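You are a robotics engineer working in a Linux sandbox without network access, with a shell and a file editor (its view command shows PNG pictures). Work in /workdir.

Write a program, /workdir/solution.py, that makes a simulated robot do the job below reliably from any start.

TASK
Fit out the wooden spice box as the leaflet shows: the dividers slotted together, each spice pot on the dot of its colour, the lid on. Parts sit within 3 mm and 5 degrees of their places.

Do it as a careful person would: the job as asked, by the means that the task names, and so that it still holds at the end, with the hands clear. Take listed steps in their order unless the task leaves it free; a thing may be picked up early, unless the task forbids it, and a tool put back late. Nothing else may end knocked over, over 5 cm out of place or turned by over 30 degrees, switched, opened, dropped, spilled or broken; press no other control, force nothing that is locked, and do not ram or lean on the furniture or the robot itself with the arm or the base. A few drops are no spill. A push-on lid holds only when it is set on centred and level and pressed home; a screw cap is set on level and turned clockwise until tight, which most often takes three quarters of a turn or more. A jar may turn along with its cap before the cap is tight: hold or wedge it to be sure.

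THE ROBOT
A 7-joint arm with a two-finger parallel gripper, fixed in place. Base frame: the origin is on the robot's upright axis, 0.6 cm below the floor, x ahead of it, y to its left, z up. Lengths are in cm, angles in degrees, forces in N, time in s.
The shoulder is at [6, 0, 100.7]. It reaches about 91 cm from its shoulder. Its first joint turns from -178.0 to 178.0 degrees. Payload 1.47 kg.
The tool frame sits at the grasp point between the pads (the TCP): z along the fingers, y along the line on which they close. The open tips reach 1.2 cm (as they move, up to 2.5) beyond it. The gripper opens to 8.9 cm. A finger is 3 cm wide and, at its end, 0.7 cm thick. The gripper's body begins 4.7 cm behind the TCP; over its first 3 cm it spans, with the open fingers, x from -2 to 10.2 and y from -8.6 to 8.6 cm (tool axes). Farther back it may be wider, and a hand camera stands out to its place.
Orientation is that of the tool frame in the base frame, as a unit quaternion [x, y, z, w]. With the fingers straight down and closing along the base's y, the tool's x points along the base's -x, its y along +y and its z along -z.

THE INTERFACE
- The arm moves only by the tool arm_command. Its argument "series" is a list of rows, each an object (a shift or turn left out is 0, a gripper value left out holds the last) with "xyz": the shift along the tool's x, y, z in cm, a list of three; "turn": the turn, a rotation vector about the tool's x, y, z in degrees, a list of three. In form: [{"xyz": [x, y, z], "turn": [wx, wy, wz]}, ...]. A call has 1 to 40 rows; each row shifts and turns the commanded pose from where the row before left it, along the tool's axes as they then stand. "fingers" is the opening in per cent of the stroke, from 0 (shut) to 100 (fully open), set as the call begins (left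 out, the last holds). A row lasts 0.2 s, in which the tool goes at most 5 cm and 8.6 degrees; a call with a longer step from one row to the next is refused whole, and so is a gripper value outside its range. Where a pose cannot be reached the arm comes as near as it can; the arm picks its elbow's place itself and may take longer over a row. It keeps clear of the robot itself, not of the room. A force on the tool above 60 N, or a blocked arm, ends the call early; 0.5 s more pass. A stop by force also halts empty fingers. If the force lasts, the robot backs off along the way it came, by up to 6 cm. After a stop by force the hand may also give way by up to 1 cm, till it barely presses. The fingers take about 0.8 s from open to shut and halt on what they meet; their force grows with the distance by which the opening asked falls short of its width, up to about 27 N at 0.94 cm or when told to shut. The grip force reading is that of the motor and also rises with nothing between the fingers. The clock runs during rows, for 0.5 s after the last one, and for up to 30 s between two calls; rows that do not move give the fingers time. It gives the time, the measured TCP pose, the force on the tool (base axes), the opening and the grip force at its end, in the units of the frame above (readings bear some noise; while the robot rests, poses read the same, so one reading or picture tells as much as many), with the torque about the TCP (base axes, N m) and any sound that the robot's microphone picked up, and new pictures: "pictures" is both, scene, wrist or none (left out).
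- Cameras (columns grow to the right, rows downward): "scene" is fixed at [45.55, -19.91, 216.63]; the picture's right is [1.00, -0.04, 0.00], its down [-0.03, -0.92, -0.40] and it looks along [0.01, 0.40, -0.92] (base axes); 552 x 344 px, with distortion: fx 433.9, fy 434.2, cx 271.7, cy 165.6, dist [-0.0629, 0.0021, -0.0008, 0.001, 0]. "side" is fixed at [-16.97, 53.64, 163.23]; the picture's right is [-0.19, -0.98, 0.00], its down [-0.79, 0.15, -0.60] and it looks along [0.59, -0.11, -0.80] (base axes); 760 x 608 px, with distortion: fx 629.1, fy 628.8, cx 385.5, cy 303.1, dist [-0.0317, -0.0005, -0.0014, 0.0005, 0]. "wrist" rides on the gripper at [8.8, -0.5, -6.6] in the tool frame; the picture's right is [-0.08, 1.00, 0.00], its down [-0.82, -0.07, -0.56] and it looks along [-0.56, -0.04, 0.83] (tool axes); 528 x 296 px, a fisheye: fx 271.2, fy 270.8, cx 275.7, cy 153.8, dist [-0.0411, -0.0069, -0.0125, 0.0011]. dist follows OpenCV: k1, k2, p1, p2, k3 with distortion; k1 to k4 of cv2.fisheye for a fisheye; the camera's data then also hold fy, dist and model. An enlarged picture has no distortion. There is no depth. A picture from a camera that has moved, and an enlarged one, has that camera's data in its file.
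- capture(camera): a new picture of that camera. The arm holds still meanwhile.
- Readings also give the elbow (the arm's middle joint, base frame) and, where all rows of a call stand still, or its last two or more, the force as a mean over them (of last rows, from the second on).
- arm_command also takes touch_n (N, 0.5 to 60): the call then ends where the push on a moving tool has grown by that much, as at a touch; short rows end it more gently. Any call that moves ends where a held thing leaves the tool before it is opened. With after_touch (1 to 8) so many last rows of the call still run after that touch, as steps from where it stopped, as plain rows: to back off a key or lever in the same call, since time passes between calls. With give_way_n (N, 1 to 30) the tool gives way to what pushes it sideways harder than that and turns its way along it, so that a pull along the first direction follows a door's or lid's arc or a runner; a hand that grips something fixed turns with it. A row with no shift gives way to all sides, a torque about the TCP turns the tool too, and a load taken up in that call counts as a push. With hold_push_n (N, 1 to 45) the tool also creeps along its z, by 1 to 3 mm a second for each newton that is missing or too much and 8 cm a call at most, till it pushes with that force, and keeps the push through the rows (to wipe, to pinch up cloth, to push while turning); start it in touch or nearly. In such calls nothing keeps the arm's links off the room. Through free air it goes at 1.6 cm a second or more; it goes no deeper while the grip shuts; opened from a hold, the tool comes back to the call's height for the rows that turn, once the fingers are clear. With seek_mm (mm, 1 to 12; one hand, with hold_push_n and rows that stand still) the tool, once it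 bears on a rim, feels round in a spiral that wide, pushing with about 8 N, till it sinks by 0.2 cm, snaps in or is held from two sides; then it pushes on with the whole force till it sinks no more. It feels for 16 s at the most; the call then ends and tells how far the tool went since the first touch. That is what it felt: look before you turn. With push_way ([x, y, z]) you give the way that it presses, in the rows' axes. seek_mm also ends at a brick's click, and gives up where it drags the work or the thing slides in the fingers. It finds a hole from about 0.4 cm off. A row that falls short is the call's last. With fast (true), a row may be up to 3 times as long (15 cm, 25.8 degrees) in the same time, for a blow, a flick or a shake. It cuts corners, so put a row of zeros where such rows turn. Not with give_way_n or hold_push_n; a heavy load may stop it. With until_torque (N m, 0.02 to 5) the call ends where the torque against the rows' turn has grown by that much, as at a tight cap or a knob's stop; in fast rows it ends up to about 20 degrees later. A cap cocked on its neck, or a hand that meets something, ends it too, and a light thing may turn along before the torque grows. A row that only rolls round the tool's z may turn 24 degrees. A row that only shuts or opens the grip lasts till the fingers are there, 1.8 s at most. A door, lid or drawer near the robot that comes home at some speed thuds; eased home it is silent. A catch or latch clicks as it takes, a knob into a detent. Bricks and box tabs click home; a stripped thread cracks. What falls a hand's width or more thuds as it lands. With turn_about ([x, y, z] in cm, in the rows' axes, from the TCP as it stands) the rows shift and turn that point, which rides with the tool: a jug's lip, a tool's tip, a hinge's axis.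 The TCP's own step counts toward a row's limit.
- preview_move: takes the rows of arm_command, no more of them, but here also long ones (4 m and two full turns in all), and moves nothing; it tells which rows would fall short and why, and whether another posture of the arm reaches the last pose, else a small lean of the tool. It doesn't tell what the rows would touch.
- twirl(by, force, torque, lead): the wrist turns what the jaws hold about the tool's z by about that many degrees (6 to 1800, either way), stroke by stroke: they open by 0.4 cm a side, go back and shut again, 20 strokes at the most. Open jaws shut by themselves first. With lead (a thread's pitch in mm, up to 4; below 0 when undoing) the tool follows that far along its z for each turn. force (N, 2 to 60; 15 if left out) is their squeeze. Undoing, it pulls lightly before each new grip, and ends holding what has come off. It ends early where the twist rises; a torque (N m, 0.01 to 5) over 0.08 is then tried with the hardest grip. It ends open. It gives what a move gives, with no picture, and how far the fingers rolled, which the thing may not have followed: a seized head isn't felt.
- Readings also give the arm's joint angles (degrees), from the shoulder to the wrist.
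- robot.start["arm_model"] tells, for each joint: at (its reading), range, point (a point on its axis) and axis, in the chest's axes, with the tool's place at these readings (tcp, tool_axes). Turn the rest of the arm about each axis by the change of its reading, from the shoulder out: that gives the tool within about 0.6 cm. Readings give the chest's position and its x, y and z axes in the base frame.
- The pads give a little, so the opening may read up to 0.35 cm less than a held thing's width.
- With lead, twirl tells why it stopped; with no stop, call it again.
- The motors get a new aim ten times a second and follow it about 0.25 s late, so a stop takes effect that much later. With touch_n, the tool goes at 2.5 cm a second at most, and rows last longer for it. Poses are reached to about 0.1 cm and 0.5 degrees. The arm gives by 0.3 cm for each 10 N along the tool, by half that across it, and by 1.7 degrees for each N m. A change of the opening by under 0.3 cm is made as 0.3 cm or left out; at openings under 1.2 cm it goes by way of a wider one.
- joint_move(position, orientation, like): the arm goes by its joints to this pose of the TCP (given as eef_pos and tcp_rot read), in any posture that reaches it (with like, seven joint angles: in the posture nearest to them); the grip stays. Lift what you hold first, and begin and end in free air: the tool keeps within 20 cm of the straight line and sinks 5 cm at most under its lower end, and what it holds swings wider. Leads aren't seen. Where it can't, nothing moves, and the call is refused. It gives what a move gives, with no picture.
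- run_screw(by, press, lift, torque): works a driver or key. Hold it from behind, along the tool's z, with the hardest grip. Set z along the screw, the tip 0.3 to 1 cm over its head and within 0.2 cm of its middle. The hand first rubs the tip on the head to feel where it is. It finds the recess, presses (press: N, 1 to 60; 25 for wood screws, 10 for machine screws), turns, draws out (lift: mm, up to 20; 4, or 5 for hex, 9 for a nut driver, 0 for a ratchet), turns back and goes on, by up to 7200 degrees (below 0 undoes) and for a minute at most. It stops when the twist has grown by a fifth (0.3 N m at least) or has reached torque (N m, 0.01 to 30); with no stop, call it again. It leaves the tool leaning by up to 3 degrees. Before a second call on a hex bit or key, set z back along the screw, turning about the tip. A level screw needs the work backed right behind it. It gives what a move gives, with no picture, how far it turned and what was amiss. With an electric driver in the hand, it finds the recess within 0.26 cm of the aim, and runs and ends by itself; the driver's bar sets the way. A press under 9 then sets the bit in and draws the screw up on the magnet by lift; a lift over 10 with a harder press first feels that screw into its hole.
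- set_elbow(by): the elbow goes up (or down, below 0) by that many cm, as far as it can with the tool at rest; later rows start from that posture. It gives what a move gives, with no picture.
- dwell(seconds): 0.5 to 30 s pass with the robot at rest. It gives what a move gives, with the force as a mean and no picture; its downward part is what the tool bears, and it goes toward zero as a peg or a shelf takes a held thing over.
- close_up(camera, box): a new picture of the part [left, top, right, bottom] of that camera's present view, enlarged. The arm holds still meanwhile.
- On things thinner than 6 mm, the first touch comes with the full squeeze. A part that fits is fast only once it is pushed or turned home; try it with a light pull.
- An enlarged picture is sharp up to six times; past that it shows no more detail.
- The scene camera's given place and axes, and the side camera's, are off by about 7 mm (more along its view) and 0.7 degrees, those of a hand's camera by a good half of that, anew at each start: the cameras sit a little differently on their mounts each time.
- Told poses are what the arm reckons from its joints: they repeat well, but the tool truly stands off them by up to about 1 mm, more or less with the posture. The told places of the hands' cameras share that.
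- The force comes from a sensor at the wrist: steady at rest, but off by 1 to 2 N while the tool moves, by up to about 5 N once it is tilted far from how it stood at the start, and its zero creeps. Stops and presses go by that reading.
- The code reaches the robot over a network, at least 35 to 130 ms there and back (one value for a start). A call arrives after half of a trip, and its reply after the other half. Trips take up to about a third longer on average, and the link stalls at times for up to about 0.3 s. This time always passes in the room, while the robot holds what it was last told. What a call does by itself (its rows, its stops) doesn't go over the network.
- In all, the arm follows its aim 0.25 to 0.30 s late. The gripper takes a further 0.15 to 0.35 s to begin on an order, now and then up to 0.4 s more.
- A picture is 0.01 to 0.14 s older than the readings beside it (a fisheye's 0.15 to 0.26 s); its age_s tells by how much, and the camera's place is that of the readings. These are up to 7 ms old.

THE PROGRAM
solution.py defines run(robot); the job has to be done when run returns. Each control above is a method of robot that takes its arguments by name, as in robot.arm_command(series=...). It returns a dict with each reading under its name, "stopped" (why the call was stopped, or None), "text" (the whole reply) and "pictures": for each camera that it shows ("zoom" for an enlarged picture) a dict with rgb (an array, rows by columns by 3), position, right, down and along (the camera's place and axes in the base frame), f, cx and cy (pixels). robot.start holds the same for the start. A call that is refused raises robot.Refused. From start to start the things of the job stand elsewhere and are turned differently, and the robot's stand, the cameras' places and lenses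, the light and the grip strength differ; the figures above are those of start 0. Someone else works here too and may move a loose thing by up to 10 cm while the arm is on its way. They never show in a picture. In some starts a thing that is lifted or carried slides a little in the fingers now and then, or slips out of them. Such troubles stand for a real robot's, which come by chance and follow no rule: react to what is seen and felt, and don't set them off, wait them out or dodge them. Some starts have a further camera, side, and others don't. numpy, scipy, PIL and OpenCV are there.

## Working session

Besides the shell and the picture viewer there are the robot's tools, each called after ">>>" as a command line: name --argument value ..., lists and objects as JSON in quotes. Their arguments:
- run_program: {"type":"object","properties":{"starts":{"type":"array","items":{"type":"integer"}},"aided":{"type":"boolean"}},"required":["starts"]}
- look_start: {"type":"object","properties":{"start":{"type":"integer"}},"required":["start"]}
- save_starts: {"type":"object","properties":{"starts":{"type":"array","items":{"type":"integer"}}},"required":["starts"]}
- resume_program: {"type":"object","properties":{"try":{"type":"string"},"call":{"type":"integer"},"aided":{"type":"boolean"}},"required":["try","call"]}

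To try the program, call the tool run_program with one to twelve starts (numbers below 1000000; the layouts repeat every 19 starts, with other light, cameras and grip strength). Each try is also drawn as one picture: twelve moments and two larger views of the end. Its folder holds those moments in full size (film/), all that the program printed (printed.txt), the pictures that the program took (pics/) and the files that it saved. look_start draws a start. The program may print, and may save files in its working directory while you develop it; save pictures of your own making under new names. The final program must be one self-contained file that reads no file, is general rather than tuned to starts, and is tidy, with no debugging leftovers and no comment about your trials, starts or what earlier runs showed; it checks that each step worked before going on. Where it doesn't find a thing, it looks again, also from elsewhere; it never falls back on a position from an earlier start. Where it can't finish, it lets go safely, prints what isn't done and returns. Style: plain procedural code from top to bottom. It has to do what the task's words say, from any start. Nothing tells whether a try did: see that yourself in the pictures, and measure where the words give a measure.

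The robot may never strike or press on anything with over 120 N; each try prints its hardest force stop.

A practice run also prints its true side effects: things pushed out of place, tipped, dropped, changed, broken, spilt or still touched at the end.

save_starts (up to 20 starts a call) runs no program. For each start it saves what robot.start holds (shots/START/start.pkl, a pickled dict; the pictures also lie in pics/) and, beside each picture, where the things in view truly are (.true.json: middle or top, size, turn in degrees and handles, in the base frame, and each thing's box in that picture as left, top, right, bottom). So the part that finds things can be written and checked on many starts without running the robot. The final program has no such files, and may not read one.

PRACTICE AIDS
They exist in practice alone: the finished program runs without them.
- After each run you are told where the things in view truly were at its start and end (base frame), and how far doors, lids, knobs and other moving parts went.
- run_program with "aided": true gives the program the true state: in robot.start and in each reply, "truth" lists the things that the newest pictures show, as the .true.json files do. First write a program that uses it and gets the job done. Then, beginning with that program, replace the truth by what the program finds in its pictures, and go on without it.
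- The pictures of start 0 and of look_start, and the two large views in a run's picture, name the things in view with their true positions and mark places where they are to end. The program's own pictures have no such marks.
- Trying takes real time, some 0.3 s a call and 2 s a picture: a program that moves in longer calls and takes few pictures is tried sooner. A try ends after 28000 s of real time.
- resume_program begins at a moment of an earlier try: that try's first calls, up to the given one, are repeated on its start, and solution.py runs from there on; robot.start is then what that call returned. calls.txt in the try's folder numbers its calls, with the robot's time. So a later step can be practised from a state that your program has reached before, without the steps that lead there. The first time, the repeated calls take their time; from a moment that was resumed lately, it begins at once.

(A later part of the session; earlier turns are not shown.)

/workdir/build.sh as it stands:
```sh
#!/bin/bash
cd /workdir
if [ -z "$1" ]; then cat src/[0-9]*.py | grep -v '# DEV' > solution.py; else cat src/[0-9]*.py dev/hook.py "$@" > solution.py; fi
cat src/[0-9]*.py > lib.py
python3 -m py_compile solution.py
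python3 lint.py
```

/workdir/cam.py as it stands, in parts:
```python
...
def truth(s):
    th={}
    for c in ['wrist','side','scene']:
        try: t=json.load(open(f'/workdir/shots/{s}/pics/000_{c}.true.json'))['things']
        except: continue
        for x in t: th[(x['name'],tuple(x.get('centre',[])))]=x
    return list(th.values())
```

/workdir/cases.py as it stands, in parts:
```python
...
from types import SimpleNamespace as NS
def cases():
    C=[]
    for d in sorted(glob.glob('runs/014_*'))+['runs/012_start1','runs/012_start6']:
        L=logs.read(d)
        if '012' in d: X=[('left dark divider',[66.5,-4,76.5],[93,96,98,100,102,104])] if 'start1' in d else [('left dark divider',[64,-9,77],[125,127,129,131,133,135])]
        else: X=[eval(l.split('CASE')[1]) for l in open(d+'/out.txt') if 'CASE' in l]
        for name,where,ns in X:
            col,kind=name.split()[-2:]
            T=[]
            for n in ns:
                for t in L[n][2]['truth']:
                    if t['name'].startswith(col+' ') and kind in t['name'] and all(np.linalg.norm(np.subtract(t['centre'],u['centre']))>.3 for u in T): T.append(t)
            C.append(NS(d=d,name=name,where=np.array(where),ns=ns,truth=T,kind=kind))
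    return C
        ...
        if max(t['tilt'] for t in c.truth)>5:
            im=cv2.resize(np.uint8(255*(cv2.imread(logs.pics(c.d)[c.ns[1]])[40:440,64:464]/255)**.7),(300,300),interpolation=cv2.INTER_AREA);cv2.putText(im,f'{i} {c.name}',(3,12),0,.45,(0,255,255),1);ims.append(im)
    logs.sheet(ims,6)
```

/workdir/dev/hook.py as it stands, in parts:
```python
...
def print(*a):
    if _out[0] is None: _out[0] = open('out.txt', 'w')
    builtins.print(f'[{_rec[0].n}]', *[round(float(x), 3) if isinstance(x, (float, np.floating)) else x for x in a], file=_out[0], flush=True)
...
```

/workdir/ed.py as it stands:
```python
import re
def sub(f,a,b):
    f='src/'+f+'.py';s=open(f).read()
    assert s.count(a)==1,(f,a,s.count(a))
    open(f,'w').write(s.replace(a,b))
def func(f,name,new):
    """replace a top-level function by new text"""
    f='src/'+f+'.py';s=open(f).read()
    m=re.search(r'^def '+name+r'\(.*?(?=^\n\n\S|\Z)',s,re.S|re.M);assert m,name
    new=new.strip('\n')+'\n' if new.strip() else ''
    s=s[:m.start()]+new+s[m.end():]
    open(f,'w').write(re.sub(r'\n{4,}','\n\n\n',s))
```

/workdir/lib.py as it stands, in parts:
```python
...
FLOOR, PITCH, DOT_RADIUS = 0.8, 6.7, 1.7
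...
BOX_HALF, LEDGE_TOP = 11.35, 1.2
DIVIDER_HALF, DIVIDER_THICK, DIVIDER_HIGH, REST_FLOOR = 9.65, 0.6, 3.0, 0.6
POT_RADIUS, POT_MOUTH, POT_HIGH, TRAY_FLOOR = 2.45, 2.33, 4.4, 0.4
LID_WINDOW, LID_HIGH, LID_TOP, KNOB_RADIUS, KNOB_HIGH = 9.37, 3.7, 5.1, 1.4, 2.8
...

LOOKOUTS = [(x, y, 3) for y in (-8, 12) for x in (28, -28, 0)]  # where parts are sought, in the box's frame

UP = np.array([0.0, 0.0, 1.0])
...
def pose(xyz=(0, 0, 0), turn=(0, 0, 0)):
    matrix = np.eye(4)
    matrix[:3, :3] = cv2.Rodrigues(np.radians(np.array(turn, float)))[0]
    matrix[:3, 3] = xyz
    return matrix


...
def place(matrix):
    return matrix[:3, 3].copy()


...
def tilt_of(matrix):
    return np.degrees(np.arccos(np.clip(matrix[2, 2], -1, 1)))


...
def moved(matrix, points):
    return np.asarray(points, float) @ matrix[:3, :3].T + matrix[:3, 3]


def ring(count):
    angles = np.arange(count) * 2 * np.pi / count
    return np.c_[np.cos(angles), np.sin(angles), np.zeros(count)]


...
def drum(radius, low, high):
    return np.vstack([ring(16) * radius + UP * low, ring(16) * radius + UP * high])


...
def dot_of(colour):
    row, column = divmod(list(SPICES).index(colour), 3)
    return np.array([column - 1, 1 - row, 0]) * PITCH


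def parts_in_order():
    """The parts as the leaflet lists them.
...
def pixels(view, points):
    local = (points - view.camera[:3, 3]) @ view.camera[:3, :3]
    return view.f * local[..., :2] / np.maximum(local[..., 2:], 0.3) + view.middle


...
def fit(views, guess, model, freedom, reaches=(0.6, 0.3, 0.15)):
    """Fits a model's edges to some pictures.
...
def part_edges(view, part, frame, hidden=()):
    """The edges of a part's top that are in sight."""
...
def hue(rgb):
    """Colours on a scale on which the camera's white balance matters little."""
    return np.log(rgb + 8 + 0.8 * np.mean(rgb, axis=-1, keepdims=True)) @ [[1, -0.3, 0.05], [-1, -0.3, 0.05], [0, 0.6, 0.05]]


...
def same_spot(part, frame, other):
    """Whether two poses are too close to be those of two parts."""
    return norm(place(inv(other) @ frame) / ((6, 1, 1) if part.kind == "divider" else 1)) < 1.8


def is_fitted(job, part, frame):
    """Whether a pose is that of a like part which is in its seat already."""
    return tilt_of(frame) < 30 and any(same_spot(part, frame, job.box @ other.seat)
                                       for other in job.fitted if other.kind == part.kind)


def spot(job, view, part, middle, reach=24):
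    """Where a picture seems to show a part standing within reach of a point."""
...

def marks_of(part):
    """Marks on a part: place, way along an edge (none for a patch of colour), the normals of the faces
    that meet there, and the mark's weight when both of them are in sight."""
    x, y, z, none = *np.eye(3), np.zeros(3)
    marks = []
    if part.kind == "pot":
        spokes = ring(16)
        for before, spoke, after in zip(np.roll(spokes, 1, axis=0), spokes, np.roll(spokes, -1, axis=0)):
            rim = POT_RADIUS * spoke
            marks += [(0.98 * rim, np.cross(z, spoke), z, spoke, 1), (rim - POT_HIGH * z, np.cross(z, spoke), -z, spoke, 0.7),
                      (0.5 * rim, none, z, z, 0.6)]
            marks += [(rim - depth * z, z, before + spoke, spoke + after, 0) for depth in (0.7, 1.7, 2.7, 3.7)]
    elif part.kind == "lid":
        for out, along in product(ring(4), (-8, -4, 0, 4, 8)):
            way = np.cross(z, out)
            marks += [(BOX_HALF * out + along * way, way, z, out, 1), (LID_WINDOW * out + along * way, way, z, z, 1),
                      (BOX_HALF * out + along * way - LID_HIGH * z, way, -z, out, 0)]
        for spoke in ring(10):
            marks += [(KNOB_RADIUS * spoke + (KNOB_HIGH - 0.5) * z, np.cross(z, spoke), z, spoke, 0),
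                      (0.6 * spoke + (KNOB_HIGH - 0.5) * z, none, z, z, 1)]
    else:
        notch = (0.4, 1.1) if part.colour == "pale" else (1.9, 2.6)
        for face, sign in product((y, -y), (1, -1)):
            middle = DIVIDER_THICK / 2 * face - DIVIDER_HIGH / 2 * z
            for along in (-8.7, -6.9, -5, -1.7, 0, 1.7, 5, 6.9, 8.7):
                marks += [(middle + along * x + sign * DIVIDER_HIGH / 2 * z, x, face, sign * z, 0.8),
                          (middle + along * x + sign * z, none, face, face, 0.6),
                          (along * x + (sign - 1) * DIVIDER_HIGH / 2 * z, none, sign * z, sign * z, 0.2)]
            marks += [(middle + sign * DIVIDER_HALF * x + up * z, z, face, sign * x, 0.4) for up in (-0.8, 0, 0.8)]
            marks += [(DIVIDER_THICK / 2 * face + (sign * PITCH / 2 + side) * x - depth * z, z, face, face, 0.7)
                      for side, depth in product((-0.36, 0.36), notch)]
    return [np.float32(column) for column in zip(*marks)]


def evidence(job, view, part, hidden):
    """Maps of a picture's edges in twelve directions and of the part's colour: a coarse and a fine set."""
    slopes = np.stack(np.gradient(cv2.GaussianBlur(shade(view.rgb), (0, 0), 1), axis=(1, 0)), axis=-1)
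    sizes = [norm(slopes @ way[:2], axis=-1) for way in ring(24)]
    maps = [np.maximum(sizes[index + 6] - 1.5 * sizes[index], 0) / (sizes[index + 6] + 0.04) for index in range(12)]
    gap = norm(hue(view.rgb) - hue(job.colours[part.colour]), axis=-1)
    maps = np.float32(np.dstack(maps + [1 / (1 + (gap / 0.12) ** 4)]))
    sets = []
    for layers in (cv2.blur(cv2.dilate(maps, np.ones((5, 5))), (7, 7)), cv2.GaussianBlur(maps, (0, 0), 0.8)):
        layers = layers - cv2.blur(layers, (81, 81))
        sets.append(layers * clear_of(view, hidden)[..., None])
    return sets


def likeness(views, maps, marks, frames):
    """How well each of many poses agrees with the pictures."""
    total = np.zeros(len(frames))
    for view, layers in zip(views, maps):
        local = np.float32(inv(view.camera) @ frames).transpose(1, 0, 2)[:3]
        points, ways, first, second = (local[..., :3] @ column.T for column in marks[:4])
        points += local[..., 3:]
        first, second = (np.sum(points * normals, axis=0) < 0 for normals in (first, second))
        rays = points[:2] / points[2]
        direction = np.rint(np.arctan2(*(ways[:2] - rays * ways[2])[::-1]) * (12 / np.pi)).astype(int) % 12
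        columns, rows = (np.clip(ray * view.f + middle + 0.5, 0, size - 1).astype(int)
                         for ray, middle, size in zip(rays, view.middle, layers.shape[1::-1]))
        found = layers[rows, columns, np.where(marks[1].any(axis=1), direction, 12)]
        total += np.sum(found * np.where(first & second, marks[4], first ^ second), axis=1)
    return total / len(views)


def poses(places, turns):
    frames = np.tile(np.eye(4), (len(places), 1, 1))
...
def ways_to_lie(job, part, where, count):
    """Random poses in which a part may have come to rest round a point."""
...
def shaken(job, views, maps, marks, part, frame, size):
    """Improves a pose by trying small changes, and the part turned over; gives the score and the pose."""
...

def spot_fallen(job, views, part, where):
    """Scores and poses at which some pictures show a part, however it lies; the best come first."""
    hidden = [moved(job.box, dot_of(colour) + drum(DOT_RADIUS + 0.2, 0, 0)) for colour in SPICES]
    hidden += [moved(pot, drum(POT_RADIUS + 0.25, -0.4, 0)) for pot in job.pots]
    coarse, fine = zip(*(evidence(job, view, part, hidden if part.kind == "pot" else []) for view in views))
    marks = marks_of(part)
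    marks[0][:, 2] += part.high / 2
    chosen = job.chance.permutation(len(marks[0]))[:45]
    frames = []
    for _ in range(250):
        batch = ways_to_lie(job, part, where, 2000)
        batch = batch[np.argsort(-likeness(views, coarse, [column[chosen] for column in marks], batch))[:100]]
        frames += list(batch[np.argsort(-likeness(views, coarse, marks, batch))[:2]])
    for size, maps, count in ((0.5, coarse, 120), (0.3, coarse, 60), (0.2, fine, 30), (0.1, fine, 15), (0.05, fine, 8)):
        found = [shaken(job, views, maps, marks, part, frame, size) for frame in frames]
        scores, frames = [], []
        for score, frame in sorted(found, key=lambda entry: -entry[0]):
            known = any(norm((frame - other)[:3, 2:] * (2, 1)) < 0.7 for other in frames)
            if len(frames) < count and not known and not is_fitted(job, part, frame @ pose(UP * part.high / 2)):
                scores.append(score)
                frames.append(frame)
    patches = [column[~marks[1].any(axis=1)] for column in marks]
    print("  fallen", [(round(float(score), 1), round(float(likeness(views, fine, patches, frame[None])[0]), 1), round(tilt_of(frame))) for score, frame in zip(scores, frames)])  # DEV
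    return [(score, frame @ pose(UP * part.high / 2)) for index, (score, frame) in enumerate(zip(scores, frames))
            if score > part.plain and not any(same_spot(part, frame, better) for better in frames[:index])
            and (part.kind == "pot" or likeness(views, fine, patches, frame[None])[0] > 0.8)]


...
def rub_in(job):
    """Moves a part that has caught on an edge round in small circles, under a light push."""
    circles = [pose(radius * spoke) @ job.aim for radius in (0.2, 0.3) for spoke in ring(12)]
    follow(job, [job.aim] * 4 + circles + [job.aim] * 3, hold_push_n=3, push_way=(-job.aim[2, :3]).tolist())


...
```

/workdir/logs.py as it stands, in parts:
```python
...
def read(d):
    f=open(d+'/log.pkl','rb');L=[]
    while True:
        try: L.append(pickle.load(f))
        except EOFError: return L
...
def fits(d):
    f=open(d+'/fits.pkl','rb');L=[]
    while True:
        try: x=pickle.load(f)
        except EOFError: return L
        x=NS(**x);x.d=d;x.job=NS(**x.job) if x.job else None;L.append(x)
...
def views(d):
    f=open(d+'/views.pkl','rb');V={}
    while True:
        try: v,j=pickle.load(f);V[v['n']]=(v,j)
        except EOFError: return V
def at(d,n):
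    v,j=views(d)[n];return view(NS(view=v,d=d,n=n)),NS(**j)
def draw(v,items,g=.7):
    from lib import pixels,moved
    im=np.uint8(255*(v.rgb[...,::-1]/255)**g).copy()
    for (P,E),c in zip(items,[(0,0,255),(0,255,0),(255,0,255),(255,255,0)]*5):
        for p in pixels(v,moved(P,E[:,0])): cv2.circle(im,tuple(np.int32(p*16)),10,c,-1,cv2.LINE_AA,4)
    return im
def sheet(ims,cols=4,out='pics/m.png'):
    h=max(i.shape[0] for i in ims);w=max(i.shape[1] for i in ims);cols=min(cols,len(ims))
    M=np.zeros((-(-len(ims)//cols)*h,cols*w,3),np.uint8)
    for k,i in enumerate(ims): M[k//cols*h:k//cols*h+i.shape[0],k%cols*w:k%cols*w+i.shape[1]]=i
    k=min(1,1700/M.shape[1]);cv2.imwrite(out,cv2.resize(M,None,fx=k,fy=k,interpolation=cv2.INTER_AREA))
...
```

```bash
cd /workdir && cat > /tmp/e.py <<'EOF'
from ed import *
func('45_fallen','marks_of','''
def marks_of(part):
    """Marks on a part: what is seen there, the place from the part's middle, the way along an edge,
    the normals of the faces that meet there, and the mark's weight when both of them are in sight."""
    x, y, z = np.eye(3)
    top = part.high / 2 * z
    marks = []
    if part.kind == "pot":
        spokes = ring(16)
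        for before, spoke, after in zip(np.roll(spokes, 1, axis=0), spokes, np.roll(spokes, -1, axis=0)):
            rim, way = POT_RADIUS * spoke, np.cross(z, spoke)
            marks += [(EDGE, 0.98 * rim + top, way, z, spoke, 1), (EDGE, rim - top, way, -z, spoke, 0.7),
                      (PAINT, rim / 2 + top, x, z, z, 0.6), (METAL, rim / 2 - top, x, -z, -z, WB)]
            for along in (-1.5, -0.5, 0.5, 1.5):
                marks += [(EDGE, rim + along * z, z, before + spoke, spoke + after, WS)]
            marks += [(METAL, rim + along * z, x, spoke, spoke, WM) for along in (-1.4, 1.4)]
    elif part.kind == "lid":
        for out, along in product(ring(4), (-8, -4, 0, 4, 8)):
            way = np.cross(z, out)
            marks += [(EDGE, BOX_HALF * out + along * way + top, way, z, out, 1),
                      (EDGE, LID_WINDOW * out + along * way + top, way, z, z, 1),
                      (EDGE, BOX_HALF * out + along * way - top, way, -z, out, 0)]
        knob = top + (KNOB_HIGH - 0.5) * z
        for spoke in ring(10):
            marks += [(EDGE, knob + KNOB_RADIUS * spoke, np.cross(z, spoke), z, spoke, 0),
                      (PAINT, knob + 0.6 * spoke, x, z, z, 1)]
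    else:
        notch = (0.4, 1.1) if part.colour == "pale" else (-0.4, -1.1)
        for face, sign in product((y, -y), (1, -1)):
            middle = DIVIDER_THICK / 2 * face
            for along in (-8.7, -6.9, -5, -1.7, 0, 1.7, 5, 6.9, 8.7):
                marks += [(EDGE, middle + along * x + sign * top, x, face, sign * z, 0.8),
                          (PAINT, middle + along * x + sign * z, x, face, face, 0.6),
                          (PAINT, along * x + sign * top, x, sign * z, sign * z, 0.2)]
            marks += [(EDGE, middle + sign * DIVIDER_HALF * x + up * z, z, face, sign * x, 0.4) for up in (-0.8, 0, 0.8)]
            marks += [(EDGE, middle + (sign * PITCH / 2 + side) * x + up * z, z, face, face, 0.7)
                      for side, up in product((-0.36, 0.36), notch)]
    return [np.float32(column) for column in zip(*marks)]
''')
sub('10_base','''LOOKOUTS =''','''EDGE, PAINT, METAL = 0, 12, 13  # the layers of a picture's evidence; edges take twelve, one for each direction
WB, WS, WM = 0.4, 0.2, 0.4
LOOKOUTS =''')
sub('45_fallen','''    gap = norm(hue(view.rgb) - hue(job.colours[part.colour]), axis=-1)
    maps = np.float32(np.dstack(maps + [1 / (1 + (gap / 0.12) ** 4)]))
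''','''    gaps = [norm(hue(view.rgb) - hue(job.colours[colour]), axis=-1) for colour in (part.colour, "white")]
    maps = np.float32(np.dstack(maps + [1 / (1 + (gap / 0.12) ** 4) for gap in gaps]))
''')
sub('45_fallen',"edges in twelve directions and of the part's colour: a coarse","edges, of the part's colour and of bare metal: a coarse")
func('45_fallen','likeness','''
def likeness(views, maps, marks, frames):
    """How well each of many poses agrees with the pictures."""
    kinds, *vectors, weights = marks
    total = np.zeros(len(frames))
    for view, layers in zip(views, maps):
        local = np.float32(inv(view.camera) @ frames).transpose(1, 0, 2)[:3]
        points, ways, first, second = (local[..., :3] @ column.T for column in vectors)
        points += local[..., 3:]
        first, second = (np.sum(points * normals, axis=0) < 0 for normals in (first, second))
        rays = points[:2] / points[2]
        direction = np.rint(np.arctan2(*(ways[:2] - rays * ways[2])[::-1]) * (12 / np.pi)).astype(int) % 12
        columns, rows = (np.clip(ray * view.f + middle + 0.5, 0, size - 1).astype(int)
                         for ray, middle, size in zip(rays, view.middle, layers.shape[1::-1]))
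        found = layers[rows, columns, np.where(kinds == EDGE, direction, kinds.astype(int))]
        total += np.sum(found * np.where(first & second, weights, first ^ second), axis=1)
    return total / len(views)
''')
func('45_fallen','spot_fallen','''
def spot_fallen(job, views, part, where):
    """Scores and poses at which some pictures show a part, however it lies; the best come first."""
    hidden = [moved(pot, drum(POT_RADIUS + 0.25, -0.4, 0)) for pot in job.pots]
    if part.kind == "pot":
        hidden.append(moved(job.box, dot_of(part.colour) + drum(DOT_RADIUS + 0.2, 0, 0)))
    coarse, fine = zip(*(evidence(job, view, part, hidden) for view in views))
    marks = marks_of(part)
    chosen = job.chance.permutation(len(marks[0]))[:55]
    frames = []
    for _ in range(250):
        batch = ways_to_lie(job, part, where, 2000)
        batch = batch[np.argsort(-likeness(views, coarse, [column[chosen] for column in marks], batch))[:100]]
        frames += list(batch[np.argsort(-likeness(views, coarse, marks, batch))[:2]])
    for size, maps, count in ((0.5, coarse, 120), (0.3, coarse, 60), (0.2, fine, 30), (0.1, fine, 15), (0.05, fine, 8)):
        found = [shaken(job, views, maps, marks, part, frame, size) for frame in frames]
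        scores, frames = [], []
        for score, frame in sorted(found, key=lambda entry: -entry[0]):
            known = any(norm((frame - other)[:3, 2:] * (2, 1)) < 0.7 for other in frames)
            crowded = sum(same_spot(part, frame, other) for other in frames) >= count // 5
            if len(frames) < count and not (known or crowded or is_fitted(job, part, frame @ pose(UP * part.high / 2))):
                scores.append(score)
                frames.append(frame)
    paints = likeness(views, fine, [column[marks[0] == PAINT] for column in marks], np.array(frames))
    print("  fallen", [(round(float(score), 1), round(float(paint), 1), round(tilt_of(frame))) for score, paint, frame in zip(scores, paints, frames)])  # DEV
    return [(score, paint, frame @ pose(UP * part.high / 2)) for score, paint, frame in zip(scores, paints, frames)]
''')
EOF
PYTHONPATH=. python3 /tmp/e.py; ./build.sh dev/drop.py
python3 - <<'EOF'
s=open('cases.py').read()
s=s.replace("['runs/012_start1','runs/012_start6']:","['runs/012_start1','runs/012_start6']+['runs/'+k for k in MORE]:")
s=s.replace("        else: X=","        elif d[5:] in MORE: X=[ring_case(d,n) for n in MORE[d[5:]]]\n        else: X=")
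s=s.replace("col,kind=name.split()[-2:]","col,kind=('spice '+name).split()[-2:]")
s=s.replace("def cases():",'''MORE={'018_start13':[52,109,149,262,303],'018_start14':[268],'018_start15':[51,127,208,266,304,488,655,750,823],'018_start16':[313,352,612],'018_start17':[52,114,175,347,618],'018_start18':[53,259,492,544,683,1127,1248,1534]}
def ring_case(d,n):
    from lib import place,pose
    V=logs.views(d);name=[' '.join(l.split()[2:-2]) for l in open(d+'/out.txt') if 'PART' in l and int(l[1:l.find(']')])<n][-1]
    ns=sorted(k for k in V if k<=n)[-7:];first=max(i for i,k in enumerate(ns) if abs(np.degrees(np.arcsin(V[k][0]['tool'][2,0]))-15)<.7 or i==0)
    if first<=3: ns=ns[first:]
    A=np.zeros((3,3));b=np.zeros(3)
    for k in ns:
        v=V[k][0];u=v['tool'][:3,:3]@pose(turn=(0,-24,0))[:3,2];P=np.eye(3)-np.outer(u,u);A+=P;b+=P@place(v['camera'])
    return name,np.linalg.solve(A,b),ns
def cases():
    import pickle,os
    if os.path.exists('cases.pkl') and os.path.getmtime('cases.pkl')>os.path.getmtime('cases.py'): return pickle.load(open('cases.pkl','rb'))
    C=_cases()
    for c in C:
        c.views=[logs.at(c.d,n)[0] for n in c.ns];c.job=logs.at(c.d,c.ns[0])[1]
        for v in c.views: v.rgb=np.uint8(v.rgb)
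    for i,c in enumerate(C): pickle.dump((c.views,c.job),open(f'/tmp/case{i}.pkl','wb'));del c.views,c.job
    pickle.dump(C,open('cases.pkl','wb'));return C
def load(i):
    import pickle
    vs,job=pickle.load(open(f'/tmp/case{i}.pkl','rb'))
    for v in vs: v.rgb=np.float32(v.rgb)
    return vs,job
def _cases():''')
s=s.replace("truth=T,kind=kind","truth=T,kind=kind,all={tuple(t['centre']) for n in ns for t in L[n][2]['truth'] if 'centre' in t}")
open('cases.py','w').write(s)
EOF
cat > t8.py <<'EOF'
import os;os.environ['OMP_NUM_THREADS']=os.environ['OPENBLAS_NUM_THREADS']='1'
import lib
from lib import *
lib.print=lambda *a:None
exec(os.environ.get('SET',''),vars(lib))
import logs,sys,time,pickle
from cases import cases,load
from multiprocessing import Pool
C=cases();P={p.name:p for p in parts_in_order()}
def one(i):
    cv2.setNumThreads(1)
    c=C[i];vs,job=load(i);job.chance=np.random.default_rng(int(os.environ.get('SEED',0)));part=P[c.name];t0=time.time()
    if not hasattr(job,'sources'): job.sources={'divider':[]}
    job.laid=None
    if hasattr(lib,'find_fallen'): R=find_fallen(job,vs,part,c.where)
    else:
        spot(job,vs[0],part if part.kind=='pot' else P['red pot'],c.where);R=spot_fallen(job,vs,part,c.where)
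    o=[]
    for s,*p,f in R:
        m=moved(f,-UP*part.high/2)
        t=min(c.truth,key=lambda t:norm(m-t['centre'])) if c.truth else {'centre':(0,0,0)};e=norm(m-t['centre'])
        o.append(f"{s:.1f}"+''.join(f'/{x:.1f}' for x in p)+(f" OK {e:.2f} {tilt_of(f):.0f}/{t['tilt']}" if e<1.5 else (' o' if any(norm(m-x)<1 for x in c.all) else ' x')+f"{tilt_of(f):.0f}"))
    return i,f"{i} {c.name.split()[-2:][0]} t{[t['tilt'] for t in c.truth]} "+' | '.join(o[:2]+[x for x in o[2:] if 'OK' in x]),[(r[0],r[-1]) for r in R]
if __name__=='__main__':
    a=sys.argv[1:];I=[i for i,c in enumerate(C) if c.kind in a and (c.kind!='pot' or not c.truth or c.truth[0]['tilt']>5 or i>32) or str(i) in a]
    try: S=pickle.load(open('found.pkl','rb'))
    except: S={}
    with Pool(2) as p:
        for i,l,R in p.imap(one,I): print(l,flush=True);S[i]=R
    pickle.dump(S,open('found.pkl','wb'))
EOF
python3 -c "import cases;cases.cases()"; time python3 t8.py pot lid
```

```text
unused ['_views'] lines 1534
2 green t[90] 13.4/0.6 OK 0.07 90/90 | 7.1/-0.0 x91
3 red t[90] 12.8/-0.0 o93 | 9.5/0.3 OK 0.09 90/90
4 white t[90] 13.8/0.2 o90 | 9.9/-0.2 o90 | 8.6/0.4 OK 0.09 88/90
6 yellow t[79] 13.5/-0.0 o90 | 13.3/0.6 OK 0.15 78/79
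10 white t[21] 20.4/5.0 OK 0.19 21/21
12 green t[90] 10.8/0.2 OK 0.19 91/90 | 9.2/0.0 x126
13 red t[90] 12.9/-0.0 o89 | 10.1/0.0 OK 0.22 87/90
16 red t[90] 12.6/0.3 OK 0.15 90/90 | 11.4/-0.0 o0
17 pink t[90] 13.3/-0.6 o91 | 10.7/0.8 OK 0.07 90/90
18 white t[90] 13.3/-1.2 OK 0.07 90/90
25 yellow t[45] 18.9/3.1 OK 0.10 45/45 | 9.1/-0.0 o2
28 green t[15] 20.4/6.2 OK 0.15 15/15 | 15.6/-0.5 o44
38 green t[90] 12.7/0.6 OK 0.13 90/90 | 7.9/0.0 x133
44 red t[0] 22.6/7.5 OK 0.13 2/0 | 12.2/7.4 x51
45 brown t[35] 19.6/4.3 OK 0.09 35/35 | 9.2/3.3 x31
46 orange t[0] 17.9/5.7 OK 0.10 1/0 | 8.5/-0.0 x82
47 purple t[90] 12.5/0.2 OK 0.10 89/90 | 7.8/0.0 x113
48 white t[90] 10.2/3.8 x45 | 10.0/0.3 OK 0.12 91/90
49 white t[180] 21.5/6.4 OK 0.04 1/180 | 7.9/3.5 x66
50 white t[180] 9.7/3.7 x49 | 9.5/4.6 x87
54 green t[28] 23.4/6.9 OK 0.22 30/28
55 lid t[0] 24.9/3.2 OK 1.18 0/0 | 13.4/-0.1 x0
57 green t[90] 8.6/0.0 x91 | 8.0/-0.1 o3 | 6.0/0.1 OK 0.07 90/90
58 black t[158] 9.0/0.0 x92 | 8.9/0.0 x132
59 black t[158] 8.2/3.9 x91 | 8.0/3.7 x93
60 brown t[0] 9.7/5.4 x53 | 8.9/4.1 x64
61 green t[90] 13.7/0.9 o89
62 green t[90] 9.5/-0.7 o3 | 5.9/0.0 x86 | 4.7/0.0 OK 0.22 91/90
63 green t[90] 13.0/0.0 x74 | 10.2/0.0 x109
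real	3m58.115s
user	7m42.151s
sys	0m3.068s
```

```bash
cd /workdir && cat > t9.py <<'EOF'
from lib import *
import logs,sys,pickle
from cases import cases,load
C=cases();P={p.name:p for p in parts_in_order()};S=pickle.load(open('found.pkl','rb'));ims=[]
for i in map(int,sys.argv[1:]):
    c=C[i];vs,job=load(i);part=P[c.name];M=marks_of(part);pts=M[1][M[0]==EDGE]-UP*part.high/2
    for v in (vs[0],vs[2]):
        im=logs.draw(v,[(f,pts[:,None]) for s,f in S[i][:3]]);cv2.putText(im,f'{i} {c.name}',(3,14),0,.55,(0,255,255),1)
        for t in c.truth: cv2.drawMarker(im,tuple(np.int32(pixels(v,np.array(t['centre'])))),(0,255,255),0,8)
        ims.append(im[:440])
logs.sheet(ims,4)
EOF
python3 t9.py 48 57 58 50 60 62
```

```text
(no output)
```

View /workdir/pics/m.png

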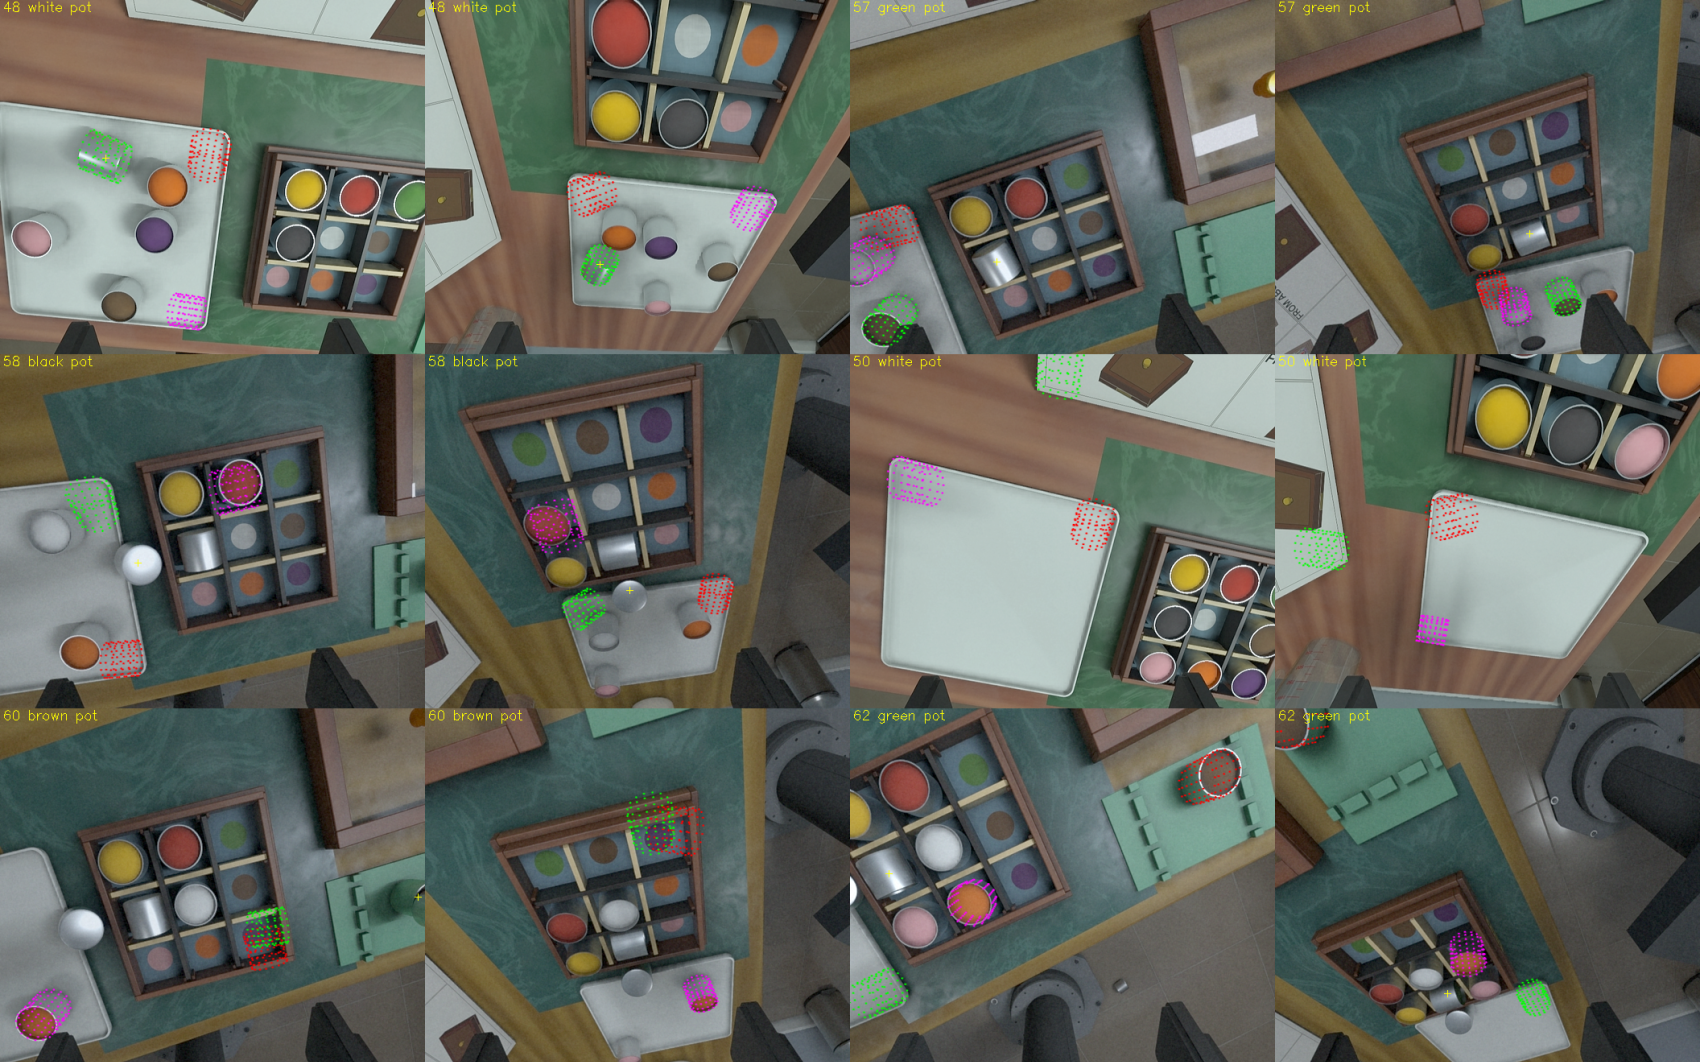

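```bash
cd /workdir; python3 - <<'EOF'
import logs,glob,numpy as np,collections,lib
from lib import *
S=collections.defaultdict(list)
for d in sorted(glob.glob('runs/016*'))+['runs/018_start14','runs/018_start15','runs/018_start17']:
    B={}
    for x in logs.fits(d):
        if x.part is not None and x.part.kind=='pot' and x.who=='measure' and x.n==x.ns[-1]: 
            k=(x.n,x.by,x.part.colour=='white',round(norm(place(x.view['camera'])-place(x.pose))/8)*8);B[k]=max(B.get(k,0),x.share)
    for k,v in B.items(): S[k[1:]].append(v)
for k in sorted(S): print(k,len(S[k]),np.round(sorted(S[k])[:7],2))
import pickle
from cases import cases,load
C=cases();F=pickle.load(open('found.pkl','rb'));P={p.name:p for p in parts_in_order()}
for i in [10,49,25,28,44,45,46,54]+[i for i,c in enumerate(C[:33]) if c.name=='white pot' and c.truth[0]['tilt']<5]:
    vs,job=load(i);f=F[i][0][1];part=P['white pot']
    g,sh=fit(vs,f,lambda v,f:part_edges(v,part,f),(.2,.2,.2,3,3,0),(.35,.2,.12))
    ang=[np.degrees(np.arccos(moved(inv(f),place(v.camera))[2]/norm(moved(inv(f),place(v.camera))))) for v in vs]
    print(i,C[i].name,[f'{a:.0f}:{s:.2f}' for a,s in zip(ang,sh)])
EOF
```

```text
('approach', False, 16) 122 [0.14 0.21 0.5  0.56 0.69 0.69 0.74]
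('approach', False, 24) 125 [0.14 0.44 0.6  0.64 0.75 0.83 0.85]
('approach', False, 32) 30 [0.54 0.69 0.82 1.   1.   1.   1.  ]
('approach', False, 40) 94 [0.53 0.94 0.96 0.96 0.97 1.   1.  ]
('approach', False, 48) 1 [0.92]
('approach', True, 16) 15 [0.69 0.71 0.72 0.72 0.74 0.78 0.78]
('approach', True, 24) 15 [0.49 0.6  0.69 0.78 0.81 0.85 0.9 ]
('approach', True, 32) 4 [0.93 0.96 1.   1.  ]
('approach', True, 40) 10 [0.74 0.79 0.92 0.92 0.97 1.   1.  ]
('approach', True, 48) 1 [0.64]
('is_seated', False, 24) 209 [1. 1. 1. 1. 1. 1. 1.]
('is_seated', True, 24) 26 [1. 1. 1. 1. 1. 1. 1.]
('look_in_hand', False, 8) 110 [0.5  0.7  0.7  0.85 0.85 0.9  0.94]
('look_in_hand', False, 16) 60 [0.59 0.63 0.75 0.85 0.92 0.92 0.93]
('look_in_hand', True, 8) 13 [0.59 0.61 0.67 0.74 0.74 0.81 0.87]
('look_in_hand', True, 16) 12 [0.51 0.52 0.57 0.58 0.75 0.75 0.78]
10 white pot ['38:0.54', '12:0.92', '22:1.00', '41:1.00', '63:0.46', '58:0.40']
49 white pot ['9:0.15', '40:0.12', '40:0.57', '35:0.28', '32:0.51', '35:0.18', '37:0.19']
25 yellow pot ['69:0.92', '82:0.88', '70:0.99', '37:1.00', '8:1.00', '40:0.94']
28 green pot ['48:0.94', '51:1.00', '43:1.00', '29:1.00', '25:1.00', '36:1.00']
44 red pot ['14:1.00', '34:1.00', '31:1.00', '21:1.00', '27:1.00', '43:1.00', '40:1.00']
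45 brown pot ['47:1.00', '64:0.99', '78:1.00', '67:1.00', '44:1.00', '9:1.00', '33:1.00']
46 orange pot ['12:1.00', '42:1.00', '41:1.00', '42:1.00', '44:1.00', '45:1.00', '44:1.00']
54 green pot ['28:1.00', '29:1.00', '12:1.00', '28:1.00', '47:1.00', '64:1.00', '53:1.00']
27 white pot ['132:0.31', '120:0.39', '132:0.39', '152:0.35', '177:0.24', '157:0.22']
```

```bash
cd /workdir && cat > calls.py <<'EOF'
import logs,sys,numpy as np
from lib import *
d='runs/'+sys.argv[1];L=logs.read(d);V=logs.views(d);a,b=int(sys.argv[2]),int(sys.argv[3]);B=inv(V[max(n for n in V if n<=b)][1]['box'])
R=lambda x:str(np.round(x,1).tolist()).replace(' ','')
for i in range(a,b+1):
    n,k,r=L[i]
    if 'eef_pos' not in r: continue
    T=[t for t in r.get('truth',[]) if sys.argv[4] in t['name']]
    t=min(T,key=lambda t:norm(np.subtract(t['centre'],r['eef_pos']))) if T else None
    print(i,len(k.get('series',[])),*[f'{x[:5]}{np.round(y,1)}' for x,y in k.items() if x in('fingers','touch_n','hold_push_n')],R(moved(B,r['eef_pos'])),'F',R(r['force']),r['width'],(r['stopped'] or '')[8:20],t and (R(moved(B,t['centre'])),t['tilt'],t['yaw']))
EOF
python3 calls.py 018_start15 276 286 'dark d'; python3 calls.py 018_start15 319 323 'dark d';  python3 calls.py 018_start15 355 362 'dark d'; python3 calls.py 018_start15 67 76 'pale d'; python3 logs.py 018_start15 77 363 018_start17 197 015_start1 43
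```

```text
276 38 [-7.4,7.1,14.2] F [0.4,-0.2,0.3] 3.0  ('[-7.3,7.1,12.2]', 89, -177.0)
277 6 [-7.4,7.1,8.4] F [0.2,-0.4,0.2] 3.0  ('[-7.3,7.1,6.3]', 89, -177.0)
278 13 touch3 [-7.3,7.1,5.7] F [0.6,-0.5,0.8] 3.0 in row 11: t ('[-7.3,7.1,3.7]', 89, -177.0)
279 3 finge41.6 [-7.3,7.1,5.7] F [0.7,-0.3,0.5] 3.69  ('[-7.3,7.1,3.5]', 90, -177.0)
280 5 [-7.3,7.0,10.2] F [0.0,-0.3,0.2] 3.69  ('[-7.3,7.1,3.5]', 90, -177.0)
281 3 finge41.6 [-7.3,7.1,10.2] F [0.1,-0.5,0.4] 3.69  ('[-7.3,7.1,3.5]', 90, -177.0)
282 2 [-7.3,7.0,14.2] F [0.4,-0.4,0.1] 3.69  ('[-7.3,7.1,3.5]', 90, -177.0)
283 37 [-3.6,5.0,14.2] F [0.8,-0.5,0.6] 3.69  ('[-7.3,7.1,3.5]', 90, -177.0)
284 6 [-3.5,5.0,8.0] F [0.4,-0.4,0.5] 3.69  ('[-7.3,7.1,3.5]', 90, -177.0)
285 15 touch4 [-4.7,6.3,6.4] F [0.4,0.2,2.2] 3.69 in row 11: t ('[-7.4,7.4,3.5]', 90, -177.0)
286 3 finge41.6 [-4.8,6.2,6.4] F [1.2,0.0,2.4] 3.69  ('[-7.4,7.4,3.5]', 90, -177.0)
319 2 [-7.2,7.3,14.2] F [0.5,-0.3,0.0] 3.69  ('[-7.2,7.1,3.5]', 90, -177.0)
320 11 [-3.6,4.9,14.2] F [0.8,-0.2,0.9] 3.69  ('[-7.2,7.1,3.5]', 90, -177.0)
321 6 [-3.5,4.9,8.0] F [0.8,-0.3,0.7] 3.69  ('[-7.2,7.1,3.5]', 90, -177.0)
322 15 touch4 [-5.2,6.7,5.6] F [0.3,-0.2,0.9] 3.69 in row 13: t ('[-7.0,7.3,3.5]', 90, -177.0)
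323 3 finge41.6 [-5.3,6.7,5.6] F [0.7,0.0,0.5] 3.69  ('[-7.0,7.3,3.5]', 90, -177.0)
355 2 [-7.2,7.2,14.2] F [0.5,-0.8,0.3] 3.69  ('[-7.2,7.3,3.5]', 90, -177.0)
356 11 [-3.6,4.9,14.2] F [0.4,-0.3,0.8] 3.69  ('[-7.2,7.3,3.5]', 90, -177.0)
357 6 [-3.6,4.9,8.0] F [0.7,-0.2,0.7] 3.69  ('[-7.2,7.3,3.5]', 90, -177.0)
358 15 touch4 [-5.8,7.2,4.8] F [0.4,-0.2,0.6] 3.69  ('[-7.2,7.3,3.5]', 90, -177.0)
359 4 [-5.8,7.2,6.3] F [0.7,-0.5,0.5] 3.69  ('[-7.3,7.4,3.8]', 75, -177.0)
360 3 finge0.0 [-5.9,7.3,6.5] F [0.6,0.4,3.3] 0.6  ('[-7.9,8.1,4.4]', 47, -177.0)
361 4 [-5.8,7.2,8.3] F [0.6,-0.2,0.1] 0.6  ('[-7.9,8.0,6.2]', 46, -177.0)
362 17 [3.4,-3.0,8.6] F [0.4,-0.4,0.1] 0.6  ('[3.4,-3.9,5.7]', 1, -132.0)
67 2 [-7.2,7.3,14.2] F [0.2,-0.2,-0.3] 3.69  ('[-7.2,7.4,3.5]', 90, -176.0)
68 11 [-3.5,5.0,14.3] F [0.5,-0.3,0.5] 3.69  ('[-7.2,7.4,3.5]', 90, -176.0)
69 6 [-3.5,4.9,8.0] F [0.3,-0.1,0.3] 3.69  ('[-7.2,7.4,3.5]', 90, -176.0)
70 15 touch4 [-5.8,7.2,4.8] F [0.5,-0.2,0.2] 3.69  ('[-7.2,7.4,3.5]', 90, -176.0)
71 4 [-5.7,7.2,6.3] F [0.8,0.0,0.0] 3.69  ('[-7.3,7.5,3.8]', 78, -175.0)
72 3 finge0.0 [-5.8,7.2,6.3] F [0.6,0.2,1.6] 0.72  ('[-8.2,8.3,4.2]', 60, -176.0)
73 4 [-5.7,7.2,8.2] F [0.5,-0.2,0.0] 0.64  ('[-8.2,8.3,6.0]', 54, -176.0)
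74 17 [-3.1,3.3,8.7] F [0.0,-0.2,-0.1] 0.64  ('[-4.0,3.5,5.3]', 8, 139.0)
76 6 [0.7,3.5,8.5] F [0.1,0.0,-0.2] 0.64  ('[-0.2,3.7,5.1]', 8, 138.0)
```

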